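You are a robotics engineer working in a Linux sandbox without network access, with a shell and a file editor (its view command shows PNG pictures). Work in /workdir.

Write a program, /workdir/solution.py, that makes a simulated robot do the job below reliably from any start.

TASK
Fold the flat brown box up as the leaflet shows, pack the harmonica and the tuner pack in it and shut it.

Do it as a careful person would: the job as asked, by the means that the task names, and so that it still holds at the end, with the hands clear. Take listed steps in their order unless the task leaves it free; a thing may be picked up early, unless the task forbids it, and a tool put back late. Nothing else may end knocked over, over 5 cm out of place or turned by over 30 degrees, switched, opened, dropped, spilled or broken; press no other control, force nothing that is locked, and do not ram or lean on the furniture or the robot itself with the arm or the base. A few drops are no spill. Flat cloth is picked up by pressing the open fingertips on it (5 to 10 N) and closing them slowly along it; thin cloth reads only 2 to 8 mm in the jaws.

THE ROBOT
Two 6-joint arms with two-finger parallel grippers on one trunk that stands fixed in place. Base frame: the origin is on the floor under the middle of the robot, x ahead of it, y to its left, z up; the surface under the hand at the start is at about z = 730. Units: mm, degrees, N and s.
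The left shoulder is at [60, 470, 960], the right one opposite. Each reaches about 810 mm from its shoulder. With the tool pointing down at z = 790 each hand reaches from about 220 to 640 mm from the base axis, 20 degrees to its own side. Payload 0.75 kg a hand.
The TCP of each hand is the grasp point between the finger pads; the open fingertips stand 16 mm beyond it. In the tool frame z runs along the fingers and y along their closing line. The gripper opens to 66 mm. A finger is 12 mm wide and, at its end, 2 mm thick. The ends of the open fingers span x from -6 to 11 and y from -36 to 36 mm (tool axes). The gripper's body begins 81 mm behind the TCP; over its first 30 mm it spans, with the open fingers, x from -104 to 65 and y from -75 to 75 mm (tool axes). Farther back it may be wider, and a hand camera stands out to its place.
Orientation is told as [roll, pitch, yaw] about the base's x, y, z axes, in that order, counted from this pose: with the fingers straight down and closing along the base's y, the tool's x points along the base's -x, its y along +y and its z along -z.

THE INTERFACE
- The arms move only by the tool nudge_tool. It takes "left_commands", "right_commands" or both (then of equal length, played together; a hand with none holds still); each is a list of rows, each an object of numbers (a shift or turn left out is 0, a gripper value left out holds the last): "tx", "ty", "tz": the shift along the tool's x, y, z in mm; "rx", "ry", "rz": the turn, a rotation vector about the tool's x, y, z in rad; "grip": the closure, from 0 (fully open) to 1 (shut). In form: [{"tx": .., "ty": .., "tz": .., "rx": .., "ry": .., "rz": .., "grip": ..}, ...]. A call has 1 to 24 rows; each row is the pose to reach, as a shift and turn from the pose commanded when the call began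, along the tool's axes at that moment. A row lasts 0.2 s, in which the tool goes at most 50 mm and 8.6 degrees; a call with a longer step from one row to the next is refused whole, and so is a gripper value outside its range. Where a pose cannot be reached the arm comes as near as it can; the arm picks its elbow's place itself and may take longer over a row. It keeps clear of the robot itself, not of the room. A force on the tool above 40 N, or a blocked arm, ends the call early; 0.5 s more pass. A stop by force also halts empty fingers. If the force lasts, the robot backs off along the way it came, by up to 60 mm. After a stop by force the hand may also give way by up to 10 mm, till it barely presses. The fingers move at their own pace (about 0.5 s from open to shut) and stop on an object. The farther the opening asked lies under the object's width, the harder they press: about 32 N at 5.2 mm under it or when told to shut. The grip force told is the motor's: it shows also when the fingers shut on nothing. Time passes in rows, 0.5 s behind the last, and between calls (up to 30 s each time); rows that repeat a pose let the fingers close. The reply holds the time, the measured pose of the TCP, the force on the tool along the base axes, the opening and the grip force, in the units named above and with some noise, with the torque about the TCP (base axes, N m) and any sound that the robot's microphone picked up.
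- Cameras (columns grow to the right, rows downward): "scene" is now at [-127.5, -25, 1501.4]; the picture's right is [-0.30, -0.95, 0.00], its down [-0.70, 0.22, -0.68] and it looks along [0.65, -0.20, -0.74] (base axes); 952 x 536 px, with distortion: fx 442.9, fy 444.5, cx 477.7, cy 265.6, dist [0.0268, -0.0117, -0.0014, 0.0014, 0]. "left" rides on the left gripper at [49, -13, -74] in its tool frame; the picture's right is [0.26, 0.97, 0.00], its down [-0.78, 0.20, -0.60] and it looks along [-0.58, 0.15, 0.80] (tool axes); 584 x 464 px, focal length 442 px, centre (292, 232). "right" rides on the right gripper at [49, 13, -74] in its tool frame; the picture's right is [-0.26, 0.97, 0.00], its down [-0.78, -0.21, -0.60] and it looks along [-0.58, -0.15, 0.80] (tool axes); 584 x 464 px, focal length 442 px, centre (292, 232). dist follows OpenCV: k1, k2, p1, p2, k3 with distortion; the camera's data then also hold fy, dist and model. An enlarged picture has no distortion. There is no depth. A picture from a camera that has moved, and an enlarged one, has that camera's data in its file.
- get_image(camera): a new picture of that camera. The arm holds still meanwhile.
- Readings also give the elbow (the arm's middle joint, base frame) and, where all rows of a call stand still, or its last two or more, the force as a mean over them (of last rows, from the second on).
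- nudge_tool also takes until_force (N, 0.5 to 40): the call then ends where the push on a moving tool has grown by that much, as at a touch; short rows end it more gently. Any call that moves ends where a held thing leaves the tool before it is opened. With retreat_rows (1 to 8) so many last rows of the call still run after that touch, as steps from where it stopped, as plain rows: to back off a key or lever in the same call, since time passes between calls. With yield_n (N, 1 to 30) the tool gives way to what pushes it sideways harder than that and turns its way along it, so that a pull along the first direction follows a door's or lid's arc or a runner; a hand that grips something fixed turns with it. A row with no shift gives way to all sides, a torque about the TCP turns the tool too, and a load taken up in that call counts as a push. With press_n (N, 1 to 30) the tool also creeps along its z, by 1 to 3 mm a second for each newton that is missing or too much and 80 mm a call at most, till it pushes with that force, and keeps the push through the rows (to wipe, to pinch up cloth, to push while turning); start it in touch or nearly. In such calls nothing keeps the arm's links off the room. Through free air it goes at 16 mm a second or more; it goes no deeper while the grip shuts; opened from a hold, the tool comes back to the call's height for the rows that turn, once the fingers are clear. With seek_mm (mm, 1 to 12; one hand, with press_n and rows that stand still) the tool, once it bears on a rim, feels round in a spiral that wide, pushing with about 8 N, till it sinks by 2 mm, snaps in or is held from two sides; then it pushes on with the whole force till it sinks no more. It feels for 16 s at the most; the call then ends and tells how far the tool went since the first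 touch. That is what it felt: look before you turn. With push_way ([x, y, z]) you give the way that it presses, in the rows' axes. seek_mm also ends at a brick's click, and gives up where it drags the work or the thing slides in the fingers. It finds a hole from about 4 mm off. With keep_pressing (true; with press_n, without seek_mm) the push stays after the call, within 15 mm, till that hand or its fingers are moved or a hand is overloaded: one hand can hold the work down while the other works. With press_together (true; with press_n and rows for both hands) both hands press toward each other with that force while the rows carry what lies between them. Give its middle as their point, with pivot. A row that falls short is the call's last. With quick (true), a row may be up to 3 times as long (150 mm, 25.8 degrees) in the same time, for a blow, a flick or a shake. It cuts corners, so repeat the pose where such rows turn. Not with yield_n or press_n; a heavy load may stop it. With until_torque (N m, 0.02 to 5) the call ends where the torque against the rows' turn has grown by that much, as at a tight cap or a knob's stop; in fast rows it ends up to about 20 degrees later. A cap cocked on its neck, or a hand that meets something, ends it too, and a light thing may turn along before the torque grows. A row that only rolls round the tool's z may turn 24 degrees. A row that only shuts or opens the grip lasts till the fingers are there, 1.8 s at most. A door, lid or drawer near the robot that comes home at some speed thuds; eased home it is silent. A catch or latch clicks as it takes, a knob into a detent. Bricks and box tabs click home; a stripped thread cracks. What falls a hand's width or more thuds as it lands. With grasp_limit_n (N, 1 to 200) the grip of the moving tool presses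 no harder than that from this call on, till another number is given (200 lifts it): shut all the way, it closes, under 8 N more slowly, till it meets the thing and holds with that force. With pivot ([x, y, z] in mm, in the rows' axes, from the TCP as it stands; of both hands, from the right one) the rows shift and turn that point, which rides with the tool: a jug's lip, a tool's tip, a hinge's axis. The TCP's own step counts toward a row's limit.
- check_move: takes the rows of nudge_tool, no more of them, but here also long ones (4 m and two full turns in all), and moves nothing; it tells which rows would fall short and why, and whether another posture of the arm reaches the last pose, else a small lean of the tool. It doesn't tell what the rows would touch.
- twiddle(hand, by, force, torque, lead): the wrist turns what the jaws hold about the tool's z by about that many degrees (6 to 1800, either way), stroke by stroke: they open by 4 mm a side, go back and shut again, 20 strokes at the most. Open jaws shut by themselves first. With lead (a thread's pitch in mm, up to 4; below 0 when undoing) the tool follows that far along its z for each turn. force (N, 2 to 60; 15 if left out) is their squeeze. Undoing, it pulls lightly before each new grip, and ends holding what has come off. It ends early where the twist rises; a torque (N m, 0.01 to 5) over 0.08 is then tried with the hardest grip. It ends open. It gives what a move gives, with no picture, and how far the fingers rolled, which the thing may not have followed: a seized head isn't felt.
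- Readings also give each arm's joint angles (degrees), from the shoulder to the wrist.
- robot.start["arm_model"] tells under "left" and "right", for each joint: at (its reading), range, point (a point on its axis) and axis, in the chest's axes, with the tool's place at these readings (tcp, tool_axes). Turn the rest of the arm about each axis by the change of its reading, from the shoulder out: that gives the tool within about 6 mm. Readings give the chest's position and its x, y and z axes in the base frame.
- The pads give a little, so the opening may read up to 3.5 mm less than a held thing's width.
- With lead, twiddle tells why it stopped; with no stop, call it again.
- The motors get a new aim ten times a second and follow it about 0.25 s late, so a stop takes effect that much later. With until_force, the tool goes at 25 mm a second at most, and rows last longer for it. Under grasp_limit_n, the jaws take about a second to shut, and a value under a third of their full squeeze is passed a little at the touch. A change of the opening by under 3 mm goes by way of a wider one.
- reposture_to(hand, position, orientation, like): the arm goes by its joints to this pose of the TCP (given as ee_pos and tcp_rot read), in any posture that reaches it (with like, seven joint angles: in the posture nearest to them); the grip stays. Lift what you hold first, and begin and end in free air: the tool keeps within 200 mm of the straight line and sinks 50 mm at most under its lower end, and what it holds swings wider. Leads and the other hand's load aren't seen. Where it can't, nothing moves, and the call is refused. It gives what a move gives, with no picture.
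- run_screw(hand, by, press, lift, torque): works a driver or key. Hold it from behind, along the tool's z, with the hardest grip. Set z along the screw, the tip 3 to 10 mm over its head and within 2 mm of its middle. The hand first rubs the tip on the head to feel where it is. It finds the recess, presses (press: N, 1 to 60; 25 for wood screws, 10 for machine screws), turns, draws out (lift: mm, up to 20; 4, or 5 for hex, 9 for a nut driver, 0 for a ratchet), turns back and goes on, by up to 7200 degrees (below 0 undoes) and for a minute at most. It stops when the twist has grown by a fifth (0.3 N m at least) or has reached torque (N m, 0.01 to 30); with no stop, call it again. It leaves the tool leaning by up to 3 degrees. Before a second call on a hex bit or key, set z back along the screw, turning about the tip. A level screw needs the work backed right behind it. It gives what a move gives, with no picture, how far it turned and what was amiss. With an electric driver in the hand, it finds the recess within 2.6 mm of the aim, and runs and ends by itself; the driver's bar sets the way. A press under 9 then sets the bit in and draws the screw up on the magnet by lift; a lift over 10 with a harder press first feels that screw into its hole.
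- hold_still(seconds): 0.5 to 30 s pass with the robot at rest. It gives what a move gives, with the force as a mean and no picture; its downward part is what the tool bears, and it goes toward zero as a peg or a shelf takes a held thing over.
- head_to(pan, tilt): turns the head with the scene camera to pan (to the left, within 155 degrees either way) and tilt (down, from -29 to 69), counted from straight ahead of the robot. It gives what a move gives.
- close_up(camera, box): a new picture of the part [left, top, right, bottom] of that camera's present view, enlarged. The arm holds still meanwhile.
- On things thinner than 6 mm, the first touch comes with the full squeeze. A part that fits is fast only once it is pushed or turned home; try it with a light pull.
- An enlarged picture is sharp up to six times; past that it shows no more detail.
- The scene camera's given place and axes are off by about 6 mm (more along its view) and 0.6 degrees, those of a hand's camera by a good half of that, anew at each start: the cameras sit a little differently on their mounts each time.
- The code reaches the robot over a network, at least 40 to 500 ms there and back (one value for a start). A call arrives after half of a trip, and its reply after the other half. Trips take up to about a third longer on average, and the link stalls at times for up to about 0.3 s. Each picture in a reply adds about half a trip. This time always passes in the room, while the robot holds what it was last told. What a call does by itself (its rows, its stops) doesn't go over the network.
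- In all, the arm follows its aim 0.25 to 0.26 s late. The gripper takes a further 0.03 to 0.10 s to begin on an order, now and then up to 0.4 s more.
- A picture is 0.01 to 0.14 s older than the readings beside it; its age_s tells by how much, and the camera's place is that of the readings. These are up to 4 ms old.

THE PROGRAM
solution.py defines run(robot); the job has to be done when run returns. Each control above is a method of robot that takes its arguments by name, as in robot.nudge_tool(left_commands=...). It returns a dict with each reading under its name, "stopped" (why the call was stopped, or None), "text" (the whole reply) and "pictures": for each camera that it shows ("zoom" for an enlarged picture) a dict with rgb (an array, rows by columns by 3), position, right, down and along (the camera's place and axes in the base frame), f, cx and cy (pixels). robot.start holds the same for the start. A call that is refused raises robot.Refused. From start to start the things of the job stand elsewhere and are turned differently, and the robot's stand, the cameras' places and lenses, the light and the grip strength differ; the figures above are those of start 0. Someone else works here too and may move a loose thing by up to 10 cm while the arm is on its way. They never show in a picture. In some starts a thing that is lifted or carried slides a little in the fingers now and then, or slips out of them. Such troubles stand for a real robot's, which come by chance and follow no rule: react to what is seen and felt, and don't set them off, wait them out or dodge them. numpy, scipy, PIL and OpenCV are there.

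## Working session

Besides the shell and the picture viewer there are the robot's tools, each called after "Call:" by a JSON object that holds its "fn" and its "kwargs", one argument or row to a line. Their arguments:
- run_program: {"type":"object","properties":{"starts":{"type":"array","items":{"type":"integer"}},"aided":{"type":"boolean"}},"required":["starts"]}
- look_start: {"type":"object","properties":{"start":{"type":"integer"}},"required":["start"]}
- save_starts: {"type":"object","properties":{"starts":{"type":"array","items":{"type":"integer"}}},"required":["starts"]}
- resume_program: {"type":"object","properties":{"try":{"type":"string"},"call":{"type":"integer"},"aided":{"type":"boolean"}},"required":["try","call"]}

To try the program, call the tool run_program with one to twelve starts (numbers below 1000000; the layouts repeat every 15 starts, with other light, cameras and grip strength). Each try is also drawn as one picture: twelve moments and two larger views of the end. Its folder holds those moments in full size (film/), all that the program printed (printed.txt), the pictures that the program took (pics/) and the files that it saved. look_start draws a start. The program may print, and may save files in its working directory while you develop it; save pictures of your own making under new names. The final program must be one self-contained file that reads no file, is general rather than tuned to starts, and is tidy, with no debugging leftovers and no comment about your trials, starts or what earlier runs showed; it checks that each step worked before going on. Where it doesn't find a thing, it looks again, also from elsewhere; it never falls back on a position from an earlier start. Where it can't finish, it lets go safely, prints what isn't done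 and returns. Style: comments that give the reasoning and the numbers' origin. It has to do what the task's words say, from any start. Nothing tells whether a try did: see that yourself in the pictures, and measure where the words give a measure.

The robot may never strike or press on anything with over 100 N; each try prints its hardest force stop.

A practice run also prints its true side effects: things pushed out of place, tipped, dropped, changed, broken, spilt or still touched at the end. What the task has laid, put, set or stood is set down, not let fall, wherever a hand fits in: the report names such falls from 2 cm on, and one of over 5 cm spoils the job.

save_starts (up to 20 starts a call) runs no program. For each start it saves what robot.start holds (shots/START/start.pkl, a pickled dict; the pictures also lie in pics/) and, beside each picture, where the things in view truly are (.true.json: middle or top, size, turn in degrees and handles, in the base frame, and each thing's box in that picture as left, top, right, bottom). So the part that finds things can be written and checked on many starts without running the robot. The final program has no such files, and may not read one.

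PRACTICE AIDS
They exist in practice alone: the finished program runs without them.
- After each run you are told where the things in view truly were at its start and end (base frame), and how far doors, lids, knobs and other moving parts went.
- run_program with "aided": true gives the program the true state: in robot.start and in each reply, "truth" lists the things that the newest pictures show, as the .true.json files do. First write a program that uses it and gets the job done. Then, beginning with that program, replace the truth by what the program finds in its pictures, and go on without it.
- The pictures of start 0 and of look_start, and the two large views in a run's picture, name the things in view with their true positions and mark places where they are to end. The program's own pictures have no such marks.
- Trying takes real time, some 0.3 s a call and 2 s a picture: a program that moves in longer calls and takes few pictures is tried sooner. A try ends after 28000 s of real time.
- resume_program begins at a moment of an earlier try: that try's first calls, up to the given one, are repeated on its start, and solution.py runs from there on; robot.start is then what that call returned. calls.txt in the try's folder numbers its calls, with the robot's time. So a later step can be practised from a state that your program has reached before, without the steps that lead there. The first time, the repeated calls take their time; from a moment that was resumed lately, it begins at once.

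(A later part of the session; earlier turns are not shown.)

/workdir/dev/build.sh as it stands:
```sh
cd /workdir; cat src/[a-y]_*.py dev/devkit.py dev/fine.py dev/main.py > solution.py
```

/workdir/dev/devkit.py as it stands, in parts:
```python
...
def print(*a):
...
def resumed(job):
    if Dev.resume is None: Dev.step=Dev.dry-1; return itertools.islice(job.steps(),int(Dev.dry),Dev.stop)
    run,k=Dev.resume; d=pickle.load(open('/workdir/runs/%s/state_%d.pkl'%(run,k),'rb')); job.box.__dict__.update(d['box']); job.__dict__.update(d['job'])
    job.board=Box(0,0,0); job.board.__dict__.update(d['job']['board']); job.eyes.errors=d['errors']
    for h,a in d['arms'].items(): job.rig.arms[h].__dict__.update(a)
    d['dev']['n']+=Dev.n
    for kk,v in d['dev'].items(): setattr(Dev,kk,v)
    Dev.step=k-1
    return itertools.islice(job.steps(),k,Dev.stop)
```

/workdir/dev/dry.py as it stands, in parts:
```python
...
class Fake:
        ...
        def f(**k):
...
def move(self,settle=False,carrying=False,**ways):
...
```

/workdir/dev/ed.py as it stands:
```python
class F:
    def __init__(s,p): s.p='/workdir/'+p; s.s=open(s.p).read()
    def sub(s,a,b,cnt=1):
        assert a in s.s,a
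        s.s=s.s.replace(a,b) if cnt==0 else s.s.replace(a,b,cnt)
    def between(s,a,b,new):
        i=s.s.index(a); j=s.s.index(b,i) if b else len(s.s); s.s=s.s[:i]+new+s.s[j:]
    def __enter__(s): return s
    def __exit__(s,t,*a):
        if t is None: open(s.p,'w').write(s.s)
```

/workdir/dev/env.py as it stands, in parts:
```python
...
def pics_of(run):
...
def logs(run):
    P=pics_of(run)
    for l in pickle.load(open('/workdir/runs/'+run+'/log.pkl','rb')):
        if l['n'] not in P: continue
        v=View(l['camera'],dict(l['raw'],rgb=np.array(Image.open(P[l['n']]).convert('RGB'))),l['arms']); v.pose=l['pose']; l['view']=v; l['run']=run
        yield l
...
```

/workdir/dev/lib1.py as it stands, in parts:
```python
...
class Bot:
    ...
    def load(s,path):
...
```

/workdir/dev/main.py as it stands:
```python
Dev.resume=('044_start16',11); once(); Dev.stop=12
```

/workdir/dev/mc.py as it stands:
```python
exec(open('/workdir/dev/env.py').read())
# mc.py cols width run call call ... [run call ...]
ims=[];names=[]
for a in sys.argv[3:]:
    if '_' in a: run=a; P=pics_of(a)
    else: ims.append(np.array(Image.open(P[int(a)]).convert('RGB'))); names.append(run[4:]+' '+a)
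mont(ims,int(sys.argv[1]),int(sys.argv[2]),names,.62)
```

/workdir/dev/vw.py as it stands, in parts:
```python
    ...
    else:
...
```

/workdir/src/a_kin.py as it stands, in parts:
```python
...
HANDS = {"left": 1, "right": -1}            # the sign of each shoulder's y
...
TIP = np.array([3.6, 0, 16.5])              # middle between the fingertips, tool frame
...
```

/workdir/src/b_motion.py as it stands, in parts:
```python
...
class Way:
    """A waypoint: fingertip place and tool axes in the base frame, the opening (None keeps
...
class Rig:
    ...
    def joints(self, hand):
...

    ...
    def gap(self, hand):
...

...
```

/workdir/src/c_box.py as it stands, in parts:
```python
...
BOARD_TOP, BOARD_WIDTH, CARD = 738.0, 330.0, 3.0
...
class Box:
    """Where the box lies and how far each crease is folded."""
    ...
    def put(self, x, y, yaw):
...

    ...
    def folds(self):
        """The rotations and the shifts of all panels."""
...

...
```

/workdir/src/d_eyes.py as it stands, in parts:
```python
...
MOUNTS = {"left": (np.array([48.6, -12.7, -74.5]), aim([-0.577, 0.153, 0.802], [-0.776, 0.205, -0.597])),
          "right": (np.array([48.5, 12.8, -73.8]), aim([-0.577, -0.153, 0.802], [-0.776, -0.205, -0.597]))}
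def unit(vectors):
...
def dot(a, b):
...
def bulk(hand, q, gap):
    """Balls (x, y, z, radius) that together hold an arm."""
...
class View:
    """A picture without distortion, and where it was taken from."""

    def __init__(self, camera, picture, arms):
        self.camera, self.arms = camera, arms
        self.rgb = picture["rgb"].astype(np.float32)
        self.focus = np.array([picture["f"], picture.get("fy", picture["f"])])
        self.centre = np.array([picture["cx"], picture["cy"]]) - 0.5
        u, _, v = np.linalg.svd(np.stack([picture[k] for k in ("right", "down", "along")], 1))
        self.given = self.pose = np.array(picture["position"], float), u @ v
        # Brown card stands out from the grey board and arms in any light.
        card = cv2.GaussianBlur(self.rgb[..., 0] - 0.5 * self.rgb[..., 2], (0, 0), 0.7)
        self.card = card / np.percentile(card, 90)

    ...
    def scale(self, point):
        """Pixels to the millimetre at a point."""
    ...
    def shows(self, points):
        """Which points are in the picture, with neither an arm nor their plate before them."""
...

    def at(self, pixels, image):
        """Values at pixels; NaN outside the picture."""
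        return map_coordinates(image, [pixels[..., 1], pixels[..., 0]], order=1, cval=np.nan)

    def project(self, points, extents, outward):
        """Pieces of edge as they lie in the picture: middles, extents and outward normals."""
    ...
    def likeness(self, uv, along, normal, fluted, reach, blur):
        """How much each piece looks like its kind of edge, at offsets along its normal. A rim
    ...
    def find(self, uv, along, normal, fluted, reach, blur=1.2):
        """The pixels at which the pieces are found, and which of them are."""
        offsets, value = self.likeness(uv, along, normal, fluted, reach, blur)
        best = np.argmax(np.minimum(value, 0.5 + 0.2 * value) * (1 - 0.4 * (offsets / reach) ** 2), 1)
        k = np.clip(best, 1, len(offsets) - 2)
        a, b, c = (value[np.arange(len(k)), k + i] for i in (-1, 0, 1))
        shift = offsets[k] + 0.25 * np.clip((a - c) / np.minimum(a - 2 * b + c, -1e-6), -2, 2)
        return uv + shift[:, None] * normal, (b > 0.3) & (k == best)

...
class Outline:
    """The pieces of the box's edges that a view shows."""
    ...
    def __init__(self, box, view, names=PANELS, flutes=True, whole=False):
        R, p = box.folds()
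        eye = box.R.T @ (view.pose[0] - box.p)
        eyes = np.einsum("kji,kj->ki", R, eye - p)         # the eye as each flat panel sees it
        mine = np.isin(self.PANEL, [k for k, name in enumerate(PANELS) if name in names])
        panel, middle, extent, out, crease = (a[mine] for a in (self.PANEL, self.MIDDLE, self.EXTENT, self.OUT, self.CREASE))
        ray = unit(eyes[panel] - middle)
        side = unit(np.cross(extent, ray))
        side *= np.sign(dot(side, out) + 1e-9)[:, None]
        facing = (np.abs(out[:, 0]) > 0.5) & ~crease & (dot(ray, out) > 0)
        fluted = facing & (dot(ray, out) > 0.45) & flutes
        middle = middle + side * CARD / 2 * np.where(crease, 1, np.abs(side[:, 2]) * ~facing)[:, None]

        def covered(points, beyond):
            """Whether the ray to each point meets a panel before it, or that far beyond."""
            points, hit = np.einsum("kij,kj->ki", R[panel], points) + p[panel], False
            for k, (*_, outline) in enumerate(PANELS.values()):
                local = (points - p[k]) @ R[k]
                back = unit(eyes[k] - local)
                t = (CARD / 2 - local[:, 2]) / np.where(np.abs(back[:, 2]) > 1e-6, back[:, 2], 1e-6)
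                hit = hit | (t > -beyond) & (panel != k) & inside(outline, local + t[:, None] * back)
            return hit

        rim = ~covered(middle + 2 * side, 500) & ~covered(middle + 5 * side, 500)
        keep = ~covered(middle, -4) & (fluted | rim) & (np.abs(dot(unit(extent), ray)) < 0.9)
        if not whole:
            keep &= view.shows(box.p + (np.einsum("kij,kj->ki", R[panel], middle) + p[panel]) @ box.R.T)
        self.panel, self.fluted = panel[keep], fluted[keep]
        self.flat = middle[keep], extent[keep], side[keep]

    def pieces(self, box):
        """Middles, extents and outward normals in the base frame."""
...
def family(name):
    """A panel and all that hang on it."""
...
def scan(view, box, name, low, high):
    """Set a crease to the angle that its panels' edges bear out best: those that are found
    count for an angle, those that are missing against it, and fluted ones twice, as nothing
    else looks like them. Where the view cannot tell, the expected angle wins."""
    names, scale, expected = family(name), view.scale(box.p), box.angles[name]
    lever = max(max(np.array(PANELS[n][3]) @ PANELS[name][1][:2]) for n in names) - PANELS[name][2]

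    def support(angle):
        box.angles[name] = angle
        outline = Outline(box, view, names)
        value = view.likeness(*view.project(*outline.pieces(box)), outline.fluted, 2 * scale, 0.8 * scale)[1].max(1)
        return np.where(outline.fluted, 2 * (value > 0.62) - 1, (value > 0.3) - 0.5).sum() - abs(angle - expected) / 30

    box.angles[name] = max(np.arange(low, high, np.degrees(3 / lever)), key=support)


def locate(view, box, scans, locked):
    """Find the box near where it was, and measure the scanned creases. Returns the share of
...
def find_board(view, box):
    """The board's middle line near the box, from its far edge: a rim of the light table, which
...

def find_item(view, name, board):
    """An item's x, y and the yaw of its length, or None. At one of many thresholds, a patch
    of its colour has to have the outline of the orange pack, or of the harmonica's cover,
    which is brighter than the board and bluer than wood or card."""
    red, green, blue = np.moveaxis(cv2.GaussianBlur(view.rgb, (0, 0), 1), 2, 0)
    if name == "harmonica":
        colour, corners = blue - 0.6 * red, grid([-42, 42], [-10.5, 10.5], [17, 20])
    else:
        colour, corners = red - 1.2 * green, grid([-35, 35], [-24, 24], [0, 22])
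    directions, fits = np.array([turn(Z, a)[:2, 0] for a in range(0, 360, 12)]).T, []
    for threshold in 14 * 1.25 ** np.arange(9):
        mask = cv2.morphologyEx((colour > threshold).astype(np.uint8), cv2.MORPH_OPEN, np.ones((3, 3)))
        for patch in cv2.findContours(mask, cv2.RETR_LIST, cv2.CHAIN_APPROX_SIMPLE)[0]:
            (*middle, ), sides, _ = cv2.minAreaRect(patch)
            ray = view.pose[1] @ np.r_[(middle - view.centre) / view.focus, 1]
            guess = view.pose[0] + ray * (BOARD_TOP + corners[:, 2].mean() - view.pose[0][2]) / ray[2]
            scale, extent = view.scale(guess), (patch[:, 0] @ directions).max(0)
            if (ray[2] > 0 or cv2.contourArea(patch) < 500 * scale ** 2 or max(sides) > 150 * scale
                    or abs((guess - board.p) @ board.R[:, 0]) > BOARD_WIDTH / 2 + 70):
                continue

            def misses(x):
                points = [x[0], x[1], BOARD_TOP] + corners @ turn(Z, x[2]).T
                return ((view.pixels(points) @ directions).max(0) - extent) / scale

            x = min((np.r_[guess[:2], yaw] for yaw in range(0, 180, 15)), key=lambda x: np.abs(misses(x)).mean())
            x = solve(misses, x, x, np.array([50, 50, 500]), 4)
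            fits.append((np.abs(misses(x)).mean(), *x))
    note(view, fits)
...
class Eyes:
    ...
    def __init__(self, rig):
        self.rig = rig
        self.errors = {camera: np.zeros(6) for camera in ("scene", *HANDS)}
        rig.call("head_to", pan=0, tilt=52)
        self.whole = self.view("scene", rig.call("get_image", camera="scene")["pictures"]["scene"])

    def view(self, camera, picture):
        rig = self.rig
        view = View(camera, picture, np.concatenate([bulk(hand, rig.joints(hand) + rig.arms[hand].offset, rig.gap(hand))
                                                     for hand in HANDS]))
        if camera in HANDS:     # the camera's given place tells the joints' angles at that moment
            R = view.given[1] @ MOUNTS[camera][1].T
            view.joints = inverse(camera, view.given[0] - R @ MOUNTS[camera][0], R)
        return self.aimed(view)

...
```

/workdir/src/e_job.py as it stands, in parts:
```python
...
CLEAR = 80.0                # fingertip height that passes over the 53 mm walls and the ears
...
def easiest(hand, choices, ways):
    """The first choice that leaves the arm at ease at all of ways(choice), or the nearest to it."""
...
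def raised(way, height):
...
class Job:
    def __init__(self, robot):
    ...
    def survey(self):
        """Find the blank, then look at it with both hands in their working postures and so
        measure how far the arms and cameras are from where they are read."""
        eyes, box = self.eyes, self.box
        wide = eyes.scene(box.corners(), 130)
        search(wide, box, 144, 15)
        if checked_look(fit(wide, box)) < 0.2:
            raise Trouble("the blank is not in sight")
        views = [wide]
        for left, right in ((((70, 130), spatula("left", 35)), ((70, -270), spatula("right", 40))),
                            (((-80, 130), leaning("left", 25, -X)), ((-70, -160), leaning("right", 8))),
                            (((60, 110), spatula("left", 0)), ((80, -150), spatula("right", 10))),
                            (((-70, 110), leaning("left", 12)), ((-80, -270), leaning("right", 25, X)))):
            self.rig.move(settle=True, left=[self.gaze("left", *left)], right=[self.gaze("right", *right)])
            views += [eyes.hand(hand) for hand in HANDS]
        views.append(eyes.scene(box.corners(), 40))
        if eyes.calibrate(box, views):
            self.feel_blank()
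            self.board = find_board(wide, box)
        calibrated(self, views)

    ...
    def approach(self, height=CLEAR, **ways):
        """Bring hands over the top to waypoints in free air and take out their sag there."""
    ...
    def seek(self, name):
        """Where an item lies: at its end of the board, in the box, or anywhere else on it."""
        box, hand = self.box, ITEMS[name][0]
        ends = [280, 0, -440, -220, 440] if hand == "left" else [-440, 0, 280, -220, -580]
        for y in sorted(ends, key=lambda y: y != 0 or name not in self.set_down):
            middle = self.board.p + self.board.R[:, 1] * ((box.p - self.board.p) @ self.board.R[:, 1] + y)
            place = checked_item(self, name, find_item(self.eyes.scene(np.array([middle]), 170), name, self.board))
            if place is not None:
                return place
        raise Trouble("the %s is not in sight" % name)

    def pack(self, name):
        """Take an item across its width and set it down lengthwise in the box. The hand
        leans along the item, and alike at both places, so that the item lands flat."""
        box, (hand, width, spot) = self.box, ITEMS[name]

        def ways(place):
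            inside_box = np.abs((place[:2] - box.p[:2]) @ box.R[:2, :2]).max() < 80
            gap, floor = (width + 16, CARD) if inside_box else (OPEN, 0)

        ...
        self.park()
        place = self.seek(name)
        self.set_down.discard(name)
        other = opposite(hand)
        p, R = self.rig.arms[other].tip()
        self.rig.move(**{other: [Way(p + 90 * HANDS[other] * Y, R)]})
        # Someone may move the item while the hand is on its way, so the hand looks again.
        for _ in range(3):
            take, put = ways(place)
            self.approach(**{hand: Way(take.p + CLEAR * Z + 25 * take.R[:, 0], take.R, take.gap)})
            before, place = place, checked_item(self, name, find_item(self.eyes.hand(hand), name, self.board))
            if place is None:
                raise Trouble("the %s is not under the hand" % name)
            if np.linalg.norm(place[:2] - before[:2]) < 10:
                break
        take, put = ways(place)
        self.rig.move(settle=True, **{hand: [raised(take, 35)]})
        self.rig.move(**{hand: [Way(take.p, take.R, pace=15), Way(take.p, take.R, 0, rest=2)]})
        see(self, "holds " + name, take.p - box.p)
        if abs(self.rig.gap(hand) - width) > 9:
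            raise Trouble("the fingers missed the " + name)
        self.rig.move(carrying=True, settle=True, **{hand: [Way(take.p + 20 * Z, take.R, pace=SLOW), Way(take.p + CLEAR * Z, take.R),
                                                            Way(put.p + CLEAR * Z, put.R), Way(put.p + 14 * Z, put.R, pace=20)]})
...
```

View /workdir/pics/m.png

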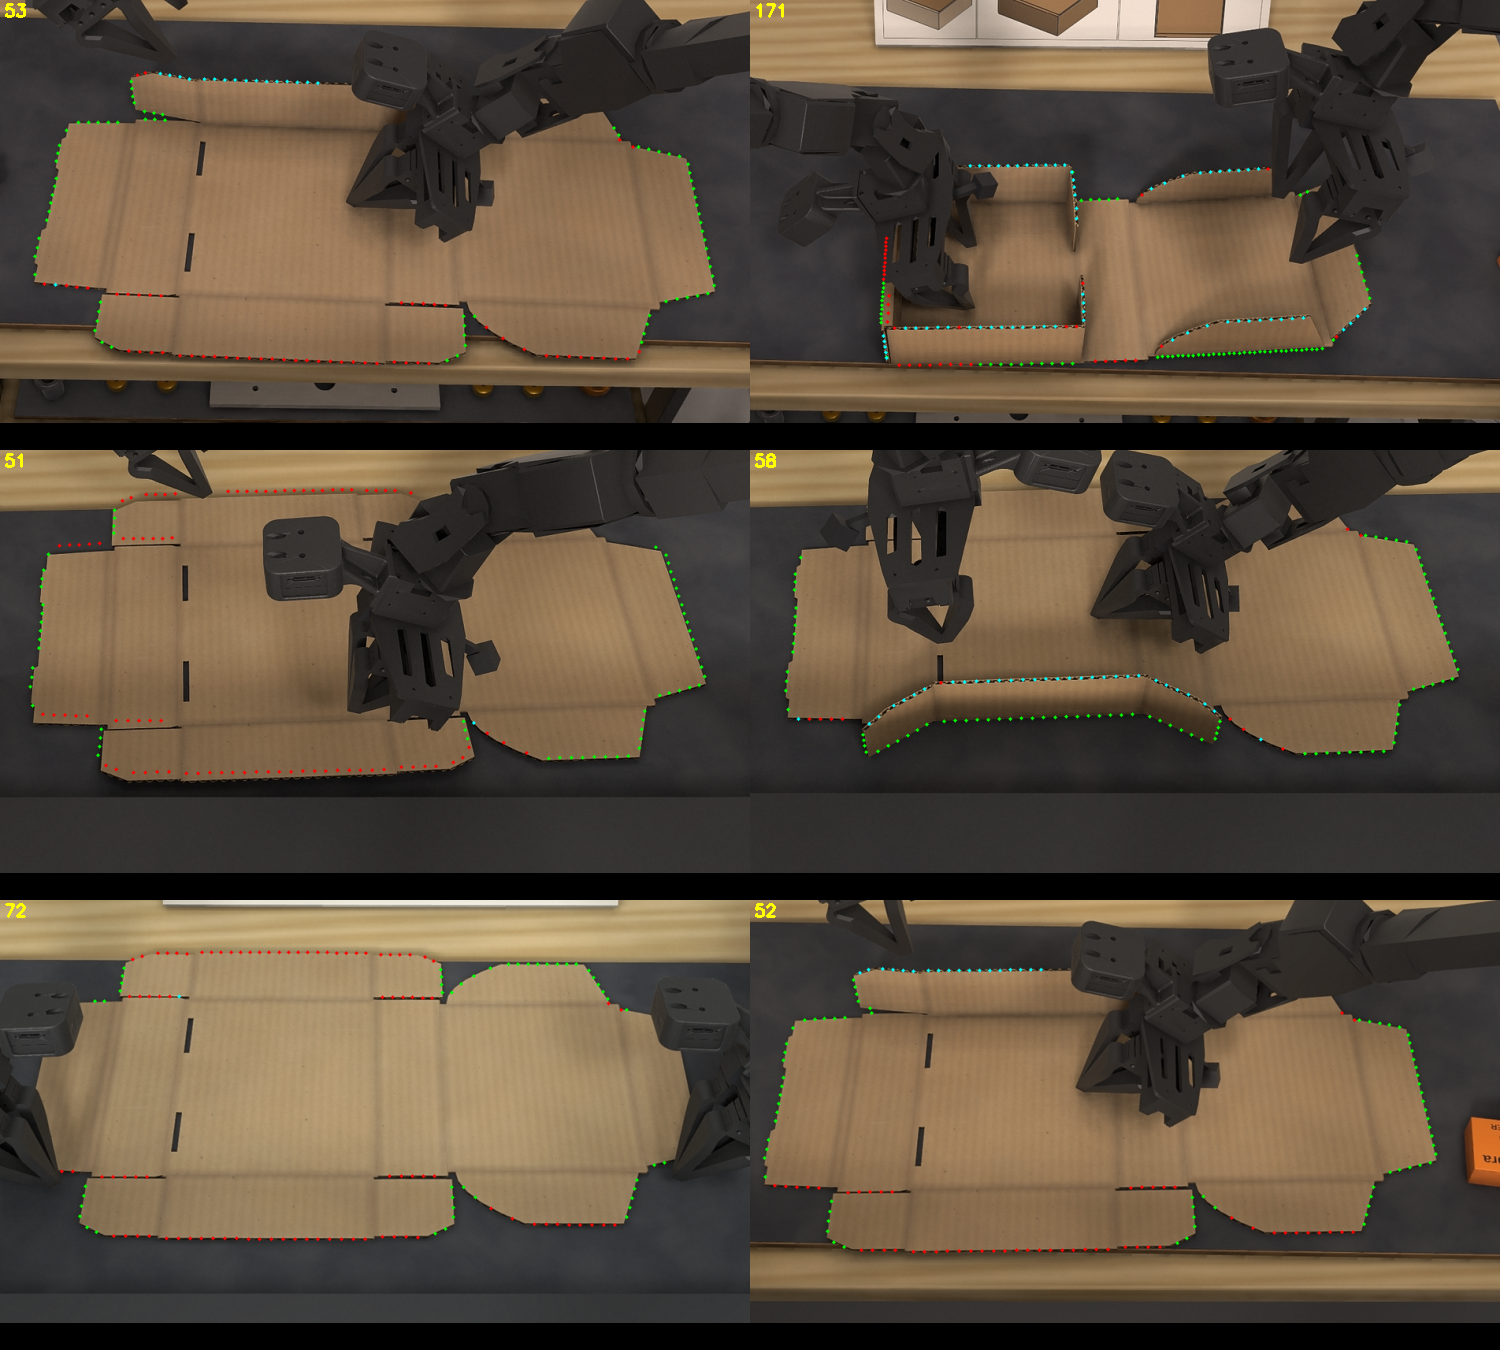

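```bash
cd /workdir; cat >> dev/env.py <<'E'
def truebox(l):
    b=Box(*l['after'][0][:2],l['after'][1]); b.angles.update(l['after'][2]); b.angles.update({n:t['now'] for n,t in l['truth'].items() if 'now' in t})
    if 'floor' in l['truth']:
        c=np.array(l['truth']['floor']['centre'][:2])+l['gauge'][:2]
        if np.abs(c-b.p[:2]).max()>2.2: b.put(*c,l['truth']['floor']['yaw']%360-180+l['gauge'][2])
    return b
def short(k): return k if isinstance(k,str) else k[0].replace('front ','f').replace('back ','b')+'+-'[k[1]<0]
E
cat > dev/s1.py <<'E'
exec(open('/workdir/dev/env.py').read())
rows=[]; neg=[]
rng=np.random.default_rng(0)
for run in ['044_start%d'%s for s in range(16,22)]+['040_start15','042_start20']:
    for l in logs(run):
        if l['kind']!='look' or (run=='044_start17' and 60<l['n']<170): continue
        v=l['view']; b=truebox(l); o=Outline(b,v); P=o.pieces(b); uv,al,nr=v.project(*P); s=v.scale(b.p)
        R,p=b.folds(); out=np.cross(unit(o.flat[1]),Z); out*=np.sign(dot(out,o.flat[2]))[:,None]
        outb=np.einsum('kij,kj->ki',(b.R@R)[o.panel],out); d=dot(unit(v.pose[0]-P[0]),outb); across=np.abs(out[:,0])>.5
        T=np.ones(len(uv),bool)
        fl=v.likeness(uv,al,nr,T,2*s,.8*s)[1].max(1); rim=v.likeness(uv,al,nr,~T,2*s,.8*s)[1].max(1)
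        rows.append(np.c_[d,across,o.fluted,fl,rim,T*s,T*int(run[-2:])])
        u2=uv+nr*rng.choice([-1,1],(len(uv),1))*rng.uniform(8,30,(len(uv),1))*s
        neg.append(np.c_[v.likeness(u2,al,nr,T,2*s,.8*s)[1].max(1),v.likeness(u2,al,nr,~T,2*s,.8*s)[1].max(1)])
r=np.concatenate(rows); n=np.concatenate(neg); q=[5,15,30,50,70,85,95]
print('neg fl',np.percentile(n[:,0],[50,80,90,95,98,99]),'rim',np.percentile(n[:,1],[50,80,90,95,98,99]))
for lo,hi in((-1,-.3),(-.3,0),(0,.3),(.3,.45),(.45,.55),(.55,.65),(.65,.75),(.75,.85),(.85,1)):
    m=(r[:,0]>lo)&(r[:,0]<=hi)&(r[:,1]>0)
    if m.sum(): print(lo,hi,m.sum(),'fl',np.percentile(r[m,3],q),'rim',np.percentile(r[m,4],q))
m=r[:,1]==0; print('along',m.sum(),np.percentile(r[m,3],q),np.percentile(r[m,4],q))
for k in np.unique(r[:,6]):
    m=(r[:,6]==k)&(r[:,2]>0)&(r[:,0]>.65); print(k,np.percentile(r[m,3],q),np.percentile(r[m,5],[5,50,95]))
E
OMP_NUM_THREADS=1 python3 dev/s1.py
```

```text
neg fl [0.01 0.02 0.03 0.08 0.28 0.43] rim [0.01 0.02 0.04 0.08 0.15 0.22]
-1 -0.3 6647 fl [-0.    0.01  0.01  0.02  0.03  0.05  0.19] rim [0.13 0.38 0.57 0.68 0.82 0.88 0.94]
-0.3 0 130 fl [0.01 0.02 0.03 0.11 0.21 0.23 0.26] rim [0.08 0.77 0.82 0.86 0.91 0.98 1.16]
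0 0.3 203 fl [-0.    0.01  0.02  0.05  0.08  0.16  0.36] rim [0.   0.11 0.21 0.56 0.91 1.   1.04]
0.3 0.45 956 fl [0.06 0.11 0.14 0.19 0.23 0.29 0.35] rim [0.66 0.8  0.86 0.91 0.97 1.04 1.09]
0.45 0.55 6262 fl [-0.    0.01  0.02  0.07  0.22  0.35  0.7 ] rim [0.33 0.51 0.57 0.64 0.75 0.89 1.  ]
0.55 0.65 813 fl [0.   0.01 0.05 0.19 0.45 0.61 0.72] rim [0.04 0.33 0.47 0.62 0.79 0.86 0.93]
0.65 0.75 1050 fl [0.14 0.23 0.36 0.53 0.63 0.71 0.8 ] rim [0.25 0.3  0.42 0.58 0.67 0.71 0.76]
0.75 0.85 3534 fl [0.01 0.24 0.35 0.44 0.54 0.66 0.79] rim [0.03 0.19 0.32 0.41 0.52 0.6  0.65]
0.85 1 1674 fl [0.26 0.38 0.45 0.5  0.57 0.68 0.82] rim [0.16 0.24 0.28 0.33 0.38 0.43 0.5 ]
along 7794 [0.   0.01 0.02 0.02 0.04 0.07 0.3 ] [0.09 0.46 0.78 0.85 0.89 0.94 1.  ]
15.0 [0.02 0.27 0.35 0.46 0.59 0.7  0.8 ] [1.39 1.53 1.99]
16.0 [0.01 0.27 0.38 0.47 0.58 0.68 0.82] [1.41 1.55 2.01]
17.0 [0.18 0.22 0.27 0.4  0.47 0.51 0.66] [1.56 1.57 1.76]
18.0 [0.27 0.42 0.49 0.53 0.59 0.64 0.71] [1.53 1.54 1.72]
19.0 [0.01 0.27 0.37 0.46 0.58 0.71 0.84] [1.39 1.54 1.88]
20.0 [0.02 0.28 0.37 0.45 0.53 0.62 0.8 ] [1.41 1.56 1.91]
21.0 [0.02 0.35 0.46 0.54 0.63 0.72 0.84] [1.4  1.55 1.99]
```

```bash
cd /workdir; python3 - <<'E'
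exec(open('/workdir/dev/ed.py').read())
with F('src/d_eyes.py') as f:
    f.sub('(dot(ray, out) > 0.45) & flutes','(dot(ray, out) > 0.64) & flutes')
    f.sub('(b > 0.3) & (k == best)','(b > 0.24) & (k == best)')
    f.sub('np.where(outline.fluted, 2 * (value > 0.62) - 1, (value > 0.3) - 0.5).sum() - abs(angle - expected) / 30',
          '((value > 0.24) - 0.45) @ (1 + outline.fluted) - abs(angle - expected) / 30')
E
cat > dev/s2.py <<'E'
exec(open('/workdir/dev/env.py').read())
def test(l,before,scans,tag):
    b=Box(*l['before'][0][:2],l['before'][1]) if tag=='+' else Box(*l['after'][0][:2],l['after'][1])
    b.angles.update(before); t=truebox(l); sh=locate(l['view'],b,scans,l['locked'])
    e=np.r_[b.p[:2],b.yaw]-np.r_[t.p[:2],t.yaw]
    bad=['%s %.0f/%.0f'%(short(s[0]),b.angles[s[0]],t.angles[s[0]]) for s in scans if abs(b.angles[s[0]]-t.angles[s[0]])>(4 if s[0] in('back','lid') else 6)]
    if bad or np.abs(e).max()>2 or (sh<.55 and tag=='+'): print(tag,l['run'],l['n'],'step',l['step'],'%.2f'%sh,np.round(e,1),*bad,flush=True)
    return sh
S=[]
for run in sys.argv[2:]:
    L=[l for l in logs(run) if l['kind']=='look' and not (run=='044_start17' and 60<l['n']<170)]
    for a,l in zip([None]+L,L):
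        if '+' in sys.argv[1]: S.append(test(l,l['before'][2],l['scans'],'+'))
        if '-' in sys.argv[1] and a and l['scans'] and a['step']!=l['step'] and 1<l['step']<17 and a['step']>1:
            ang=dict(a['after'][2]); ang.update({n:l['before'][2][n] for s in l['scans'] for n in family(s[0])}); test(a,ang,l['scans'],'-')
if S: print(np.percentile(S,[0,5,25,50]))
E
export OMP_NUM_THREADS=1; (python3 dev/s2.py +- 044_start16 044_start17 044_start18 044_start19 > /tmp/a.txt &  python3 dev/s2.py +- 044_start20 044_start21 040_start15 042_start20 > /tmp/b.txt; wait); cat /tmp/a.txt /tmp/b.txt
```

```text
- 044_start16 46 step 2 0.87 [ 0.3  0.  -0.1] side+ 73/13
- 044_start16 92 step 8 0.71 [0.  0.  0.1] bear+ 88/-12
+ 044_start16 221 step 19 0.83 [ 0. -0.  0.] flap 82/92
+ 044_start16 235 step 19 0.82 [ 0. -0. -0.] flap 80/90
- 044_start17 185 step 3 0.86 [0. 0. 0.] side+ 81/0
- 044_start18 42 step 2 0.85 [ 0.4  0.  -0.1] side+ 72/13
- 044_start19 90 step 8 0.72 [0. 0. 0.] bear+ 88/-8
- 044_start19 122 step 11 0.61 [ 0.  -0.   0.1] wing+ 7/0
- 044_start19 137 step 14 0.75 [-0.  -0.1 -0. ] wing+ 75/62
[0.6  0.68 0.78 0.86]
- 044_start20 58 step 3 0.55 [ 0.2  0.  -0. ] side+ 88/1
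- 044_start20 96 step 8 0.78 [-0.  0.  0.] bear+ 88/-10
- 044_start20 128 step 11 0.60 [ 0.  -0.2  0.1] wing+ 92/0
+ 044_start20 201 step 19 0.56 [-0.   0.4 -0. ] back 95/50 lid 88/44
+ 044_start20 229 step 19 0.73 [ 0. -0.  0.] lid 13/95
- 044_start21 91 step 8 0.71 [0.  0.  0.1] bear+ 88/-26
- 044_start21 138 step 14 0.76 [ 0.1 -0.1 -0.1] wing+ 69/60
- 040_start15 94 step 8 0.71 [0. 0. 0.] bear+ 88/-22
- 040_start15 130 step 11 0.65 [ 0.1 -0.7 -0. ] wing+ 90/0
- 042_start20 104 step 3 0.63 [-0.1  0.   0. ] side+ 88/1
[0.56 0.65 0.7  0.8 ]
```

```bash
cd /workdir; python3 - <<'E'
exec(open('/workdir/dev/ed.py').read())
with F('src/d_eyes.py') as f:
    f.sub('''        box.angles[name] = angle
        outline = Outline(box, view, names)
''','''        box.angles[name] = angle
        outline = Outline(box, view)
''')
E
export OMP_NUM_THREADS=1; time (python3 dev/s2.py +- 044_start16 044_start17 044_start18 044_start19 > /tmp/a.txt &  python3 dev/s2.py +- 044_start20 044_start21 040_start15 042_start20 > /tmp/b.txt; wait); cat /tmp/a.txt /tmp/b.txt;  python3 dev/vw.py 2 750 044_start20 229 201 128 044_start17 185 
```

```text
- 044_start16 46 step 2 0.87 [ 0.3  0.  -0.1] side+ 73/13
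- 044_start16 92 step 8 0.71 [0.  0.  0.1] bear+ 88/-12
- 044_start16 164 step 15 0.73 [ 0. -0. -0.] wing- 108/58
+ 044_start16 221 step 19 0.83 [ 0. -0.  0.] flap 82/92
+ 044_start16 235 step 19 0.82 [ 0. -0. -0.] flap 80/90
- 044_start17 185 step 3 0.86 [0. 0. 0.] side+ 81/0
- 044_start18 42 step 2 0.85 [ 0.4  0.  -0.1] side+ 72/13
- 044_start19 45 step 2 0.85 [ 0.3 -0.  -0. ] side+ 71/12
- 044_start19 90 step 8 0.72 [0. 0. 0.] bear+ 88/-8
- 044_start19 122 step 11 0.61 [ 0.  -0.   0.1] wing+ 7/0
- 044_start19 137 step 14 0.75 [-0.  -0.1 -0. ] wing+ 75/62
- 044_start19 144 step 15 0.76 [ 0.  -0.2 -0.1] wing- 112/58
[0.6  0.68 0.78 0.86]
- 044_start20 58 step 3 0.55 [ 0.2  0.  -0. ] side+ 88/1
- 044_start20 96 step 8 0.78 [-0.  0.  0.] bear+ 88/-10
- 044_start20 128 step 11 0.60 [ 0.  -0.2  0.1] wing+ 92/0
- 044_start21 46 step 2 0.88 [ 0.9 -0.  -0.1] side+ 75/11
- 044_start21 91 step 8 0.71 [0.  0.  0.1] bear+ 88/-26
- 044_start21 123 step 11 0.76 [ 0.  -0.2  0. ] wing+ 87/0
- 044_start21 138 step 14 0.76 [ 0.1 -0.1 -0.1] wing+ 69/60
- 040_start15 39 step 2 0.87 [ 0.2  0.  -0.1] side+ 75/11
- 040_start15 94 step 8 0.71 [0. 0. 0.] bear+ 88/-22
- 040_start15 130 step 11 0.65 [ 0.1 -0.7 -0. ] wing+ 90/0
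- 042_start20 104 step 3 0.63 [-0.1  0.   0. ] side+ 88/1
[0.62 0.66 0.7  0.8 ]
real	2m20.452s
user	4m26.999s
sys	0m0.890s
```

View /workdir/pics/m.png

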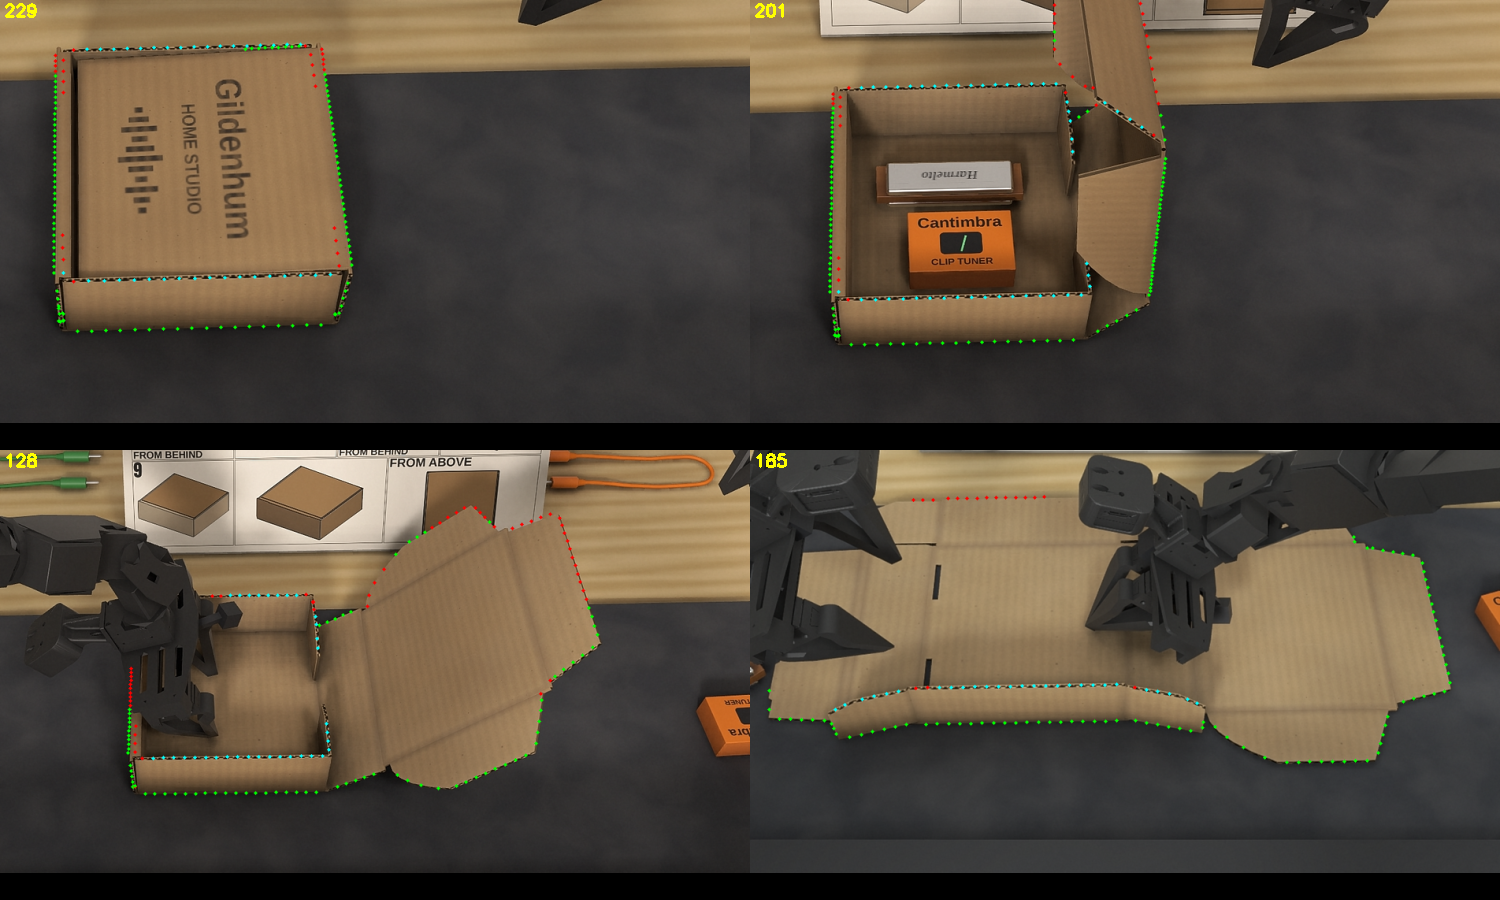

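```bash
cd /workdir; python3 - <<'E'
exec(open('/workdir/dev/ed.py').read())
with F('src/d_eyes.py') as f:
    f.sub('''    def __init__(self, camera, picture, arms):
        self.camera, self.arms = camera, arms
''','''    def __init__(self, camera, picture, arms, board):
        self.camera, self.arms, self.board = camera, arms, board
''')
    f.sub('''    def at(self, pixels, image):''','''    def on_black(self, points):
        """Which points have the board behind them, rather than the table, which is as light as card."""
        if self.board is None:
            return True
        rays = points - self.pose[0]
        behind = points + rays * (BOARD_TOP - points[:, 2:]) / rays[:, 2:]
        return np.abs((behind - self.board.p) @ self.board.R[:, 0]) < BOARD_WIDTH / 2 - 5

    def at(self, pixels, image):''')
    f.sub('''            keep &= view.shows(box.p + (np.einsum("kij,kj->ki", R[panel], middle) + p[panel]) @ box.R.T)
''','''            points = box.p + (np.einsum("kij,kj->ki", R[panel], middle) + p[panel]) @ box.R.T
            keep &= view.shows(points) & (facing | view.on_black(points))
''')
    f.sub('''        self.rig = rig
        self.errors =''','''        self.rig, self.board = rig, None
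        self.errors =''')
    f.sub('''        view = View(camera, picture, np.concatenate([bulk(hand, rig.joints(hand) + rig.arms[hand].offset, rig.gap(hand))
                                                     for hand in HANDS]))
''','''        arms = [bulk(hand, rig.joints(hand) + rig.arms[hand].offset, rig.gap(hand)) for hand in HANDS]
        view = View(camera, picture, np.concatenate(arms), self.board)
''')
    f.sub('def find_item(view, name, board):','def find_item(view, name):')
    f.sub('abs((guess - board.p) @ board.R[:, 0])','abs((guess - view.board.p) @ view.board.R[:, 0])')
    f.sub('''    """Set a crease to the angle that its panels' edges bear out best''','''    """Set a crease to the angle that the box's edges bear out best''')
with F('src/e_job.py') as f:
    f.sub('self.board = find_board(wide, box)','self.board = eyes.board = find_board(wide, box)')
    f.sub(', name, self.board))',', name))',0)
with F('dev/devkit.py') as f:
    f.sub("job.eyes.errors=d['errors']","job.eyes.errors=d['errors']; job.eyes.board=job.board")
with F('dev/env.py') as f:
    f.sub("    P=pics_of(run)\n","    P=pics_of(run); B=Box(0,0,0); B.__dict__.update(pickle.load(open(sorted(glob.glob('/workdir/runs/'+run+'/state_*'))[-1],'rb'))['job']['board'])\n")
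    f.sub("l['arms']); v.pose","l['arms'],B); v.pose")
E
python3 dev/mc.py 4 400 044_start16 177 190 044_start19 157 169 044_start20 163 176 044_start21 158 172
```

```text
(no output)
```

View /workdir/pics/m.png

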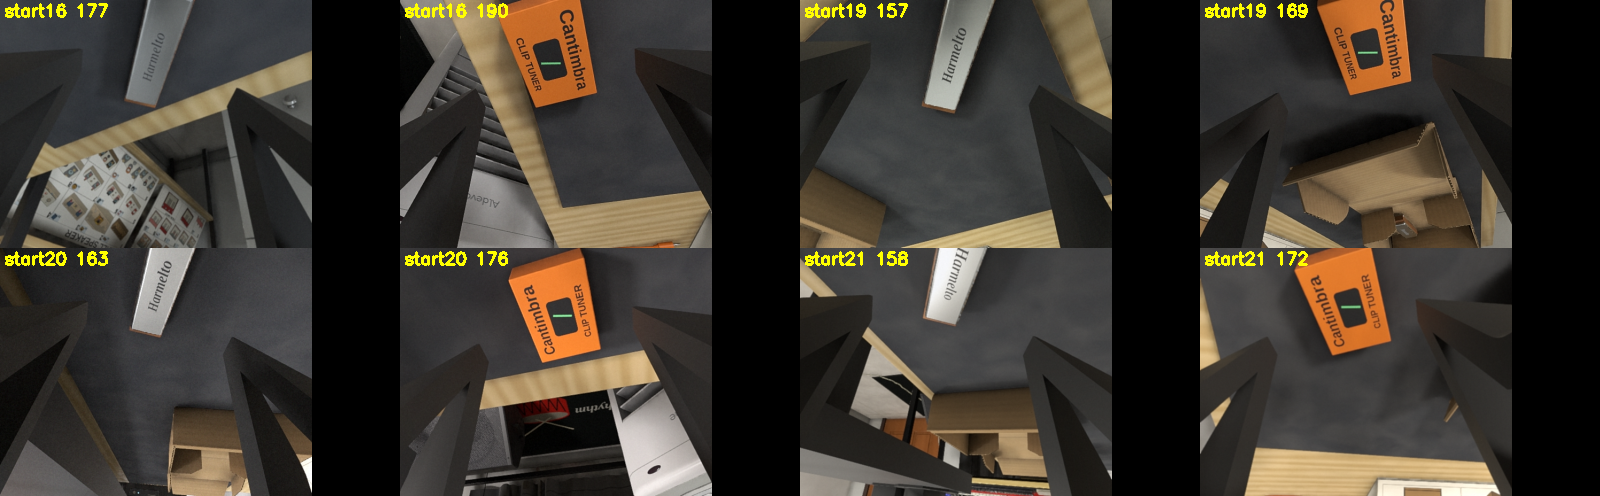

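```bash
cd /workdir; python3 - <<'E'
exec(open('/workdir/dev/ed.py').read())
with F('src/e_job.py') as f:
    f.sub('''            take, put = ways(place)
            self.approach(**{hand: Way(take.p + CLEAR * Z + 25 * take.R[:, 0], take.R, take.gap)})
''','''            take = ways(place)[0]
            self.approach(**{hand: self.watching(hand, take)})
''')
    f.sub('''        self.rig.move(settle=True, **{hand: [raised(take, 35)]})
''','''        self.approach(**{hand: raised(take, 35)})
''')
    f.sub('''    def pack(self, name):''','''    def watching(self, hand, take):
        """A waypoint clear of the box from which a hand's camera has the place of a grip in the middle."""
        camera, sight = take.R @ (MOUNTS[hand][0] - TIP), take.R @ MOUNTS[hand][1][:, 2]
        tip = take.p + 8 * Z - camera - sight * min(300, (CLEAR - 10 + camera[2]) / -sight[2])
        tip[2] = max(tip[2], take.p[2] + CLEAR - 10)
        ways = [Way(tip + (take.p - tip) * [f, f, 0], take.R, take.gap) for f in (0, 0.15, 0.3, 0.45)]
        return easiest(hand, ways, lambda way: [way])

    def pack(self, name):''')
with F('src/d_eyes.py') as f:
    f.sub('''            if (ray[2] > 0 or cv2.contourArea(patch) < 500 * scale ** 2 or max(sides) > 150 * scale
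''','''            if (ray[2] > 0 or cv2.contourArea(patch) < 500 * scale ** 2 or max(sides) > 170 * scale
                    or patch.min() == 0 or (patch == np.array(mask.shape[::-1]) - 1).any()
''')
    f.sub('def find_item(view, name):','def find_item(view, name, near=None):')
    f.sub('''> BOARD_WIDTH / 2 + 70):
''','''> BOARD_WIDTH / 2 + 70
                    or near is not None and np.linalg.norm(guess[:2] - near[:2]) > 130):
''')
with F('src/e_job.py') as f:
    f.sub('find_item(self.eyes.hand(hand), name)','find_item(self.eyes.hand(hand), name, place)')
E
echo "Dev.sees=False" > dev/main.py; sh dev/build.sh; cat dev/dryall.sh; export OMP_NUM_THREADS=1; python3 dev/dry.py 1,7 2>&1 | tail -30
```

```text
cd /workdir; (python3 dev/dry.py 0,1,2,3,4,5,6 $1 > /tmp/a.txt 2>&1 & python3 dev/dry.py 7,8,9,10,11,12,13,14 $1 > /tmp/b.txt 2>&1; wait); cat /tmp/a.txt /tmp/b.txt | python3 dev/drysum.py
   skim [58.5  0.   1.3] [58.5  0.   1.3]
   skim [50.5  0.   0.3] [50.5 -0.   0.3]
   skim [42.5 -0.   0.1] [42.5 -0.   0.1]
   skim [34.5 -0.   0. ] [34.5 -0.   0. ]
   skim [26.5  0.   0. ] [26.5  0.   0. ]
   skim [18.5  0.   0. ] [18.5 -0.   0. ]
   skim [10.5  0.   0. ] [10.5  0.   0. ]
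   skim [2.5 0.  0. ] [2.5 0.  0. ]
   skim [0. 0. 0.] [0. 0. 0.]
short [0. 0.]
   skim [ 0.  36.   1.3]
   skim [ 0.  28.   0.3]
   skim [ 0.  20.   0.1]
   skim [ 0. 12.  0.]
   skim [0. 4. 0.]
   skim [0. 0. 0.]
The box is folded, packed and shut.
layout 7 time 384
   3: L/q5 8
   5: L/finger/fear+ -13
   6: L/finger/fear- -13
   7: L/finger/inner -7
   9: R/finger/bear+ -13
   10: R/finger/bear- -13
   15: R/cam/flap -1
   19: R/finger/lid -3, R/finger/back -2, L/finger/lid -13
```

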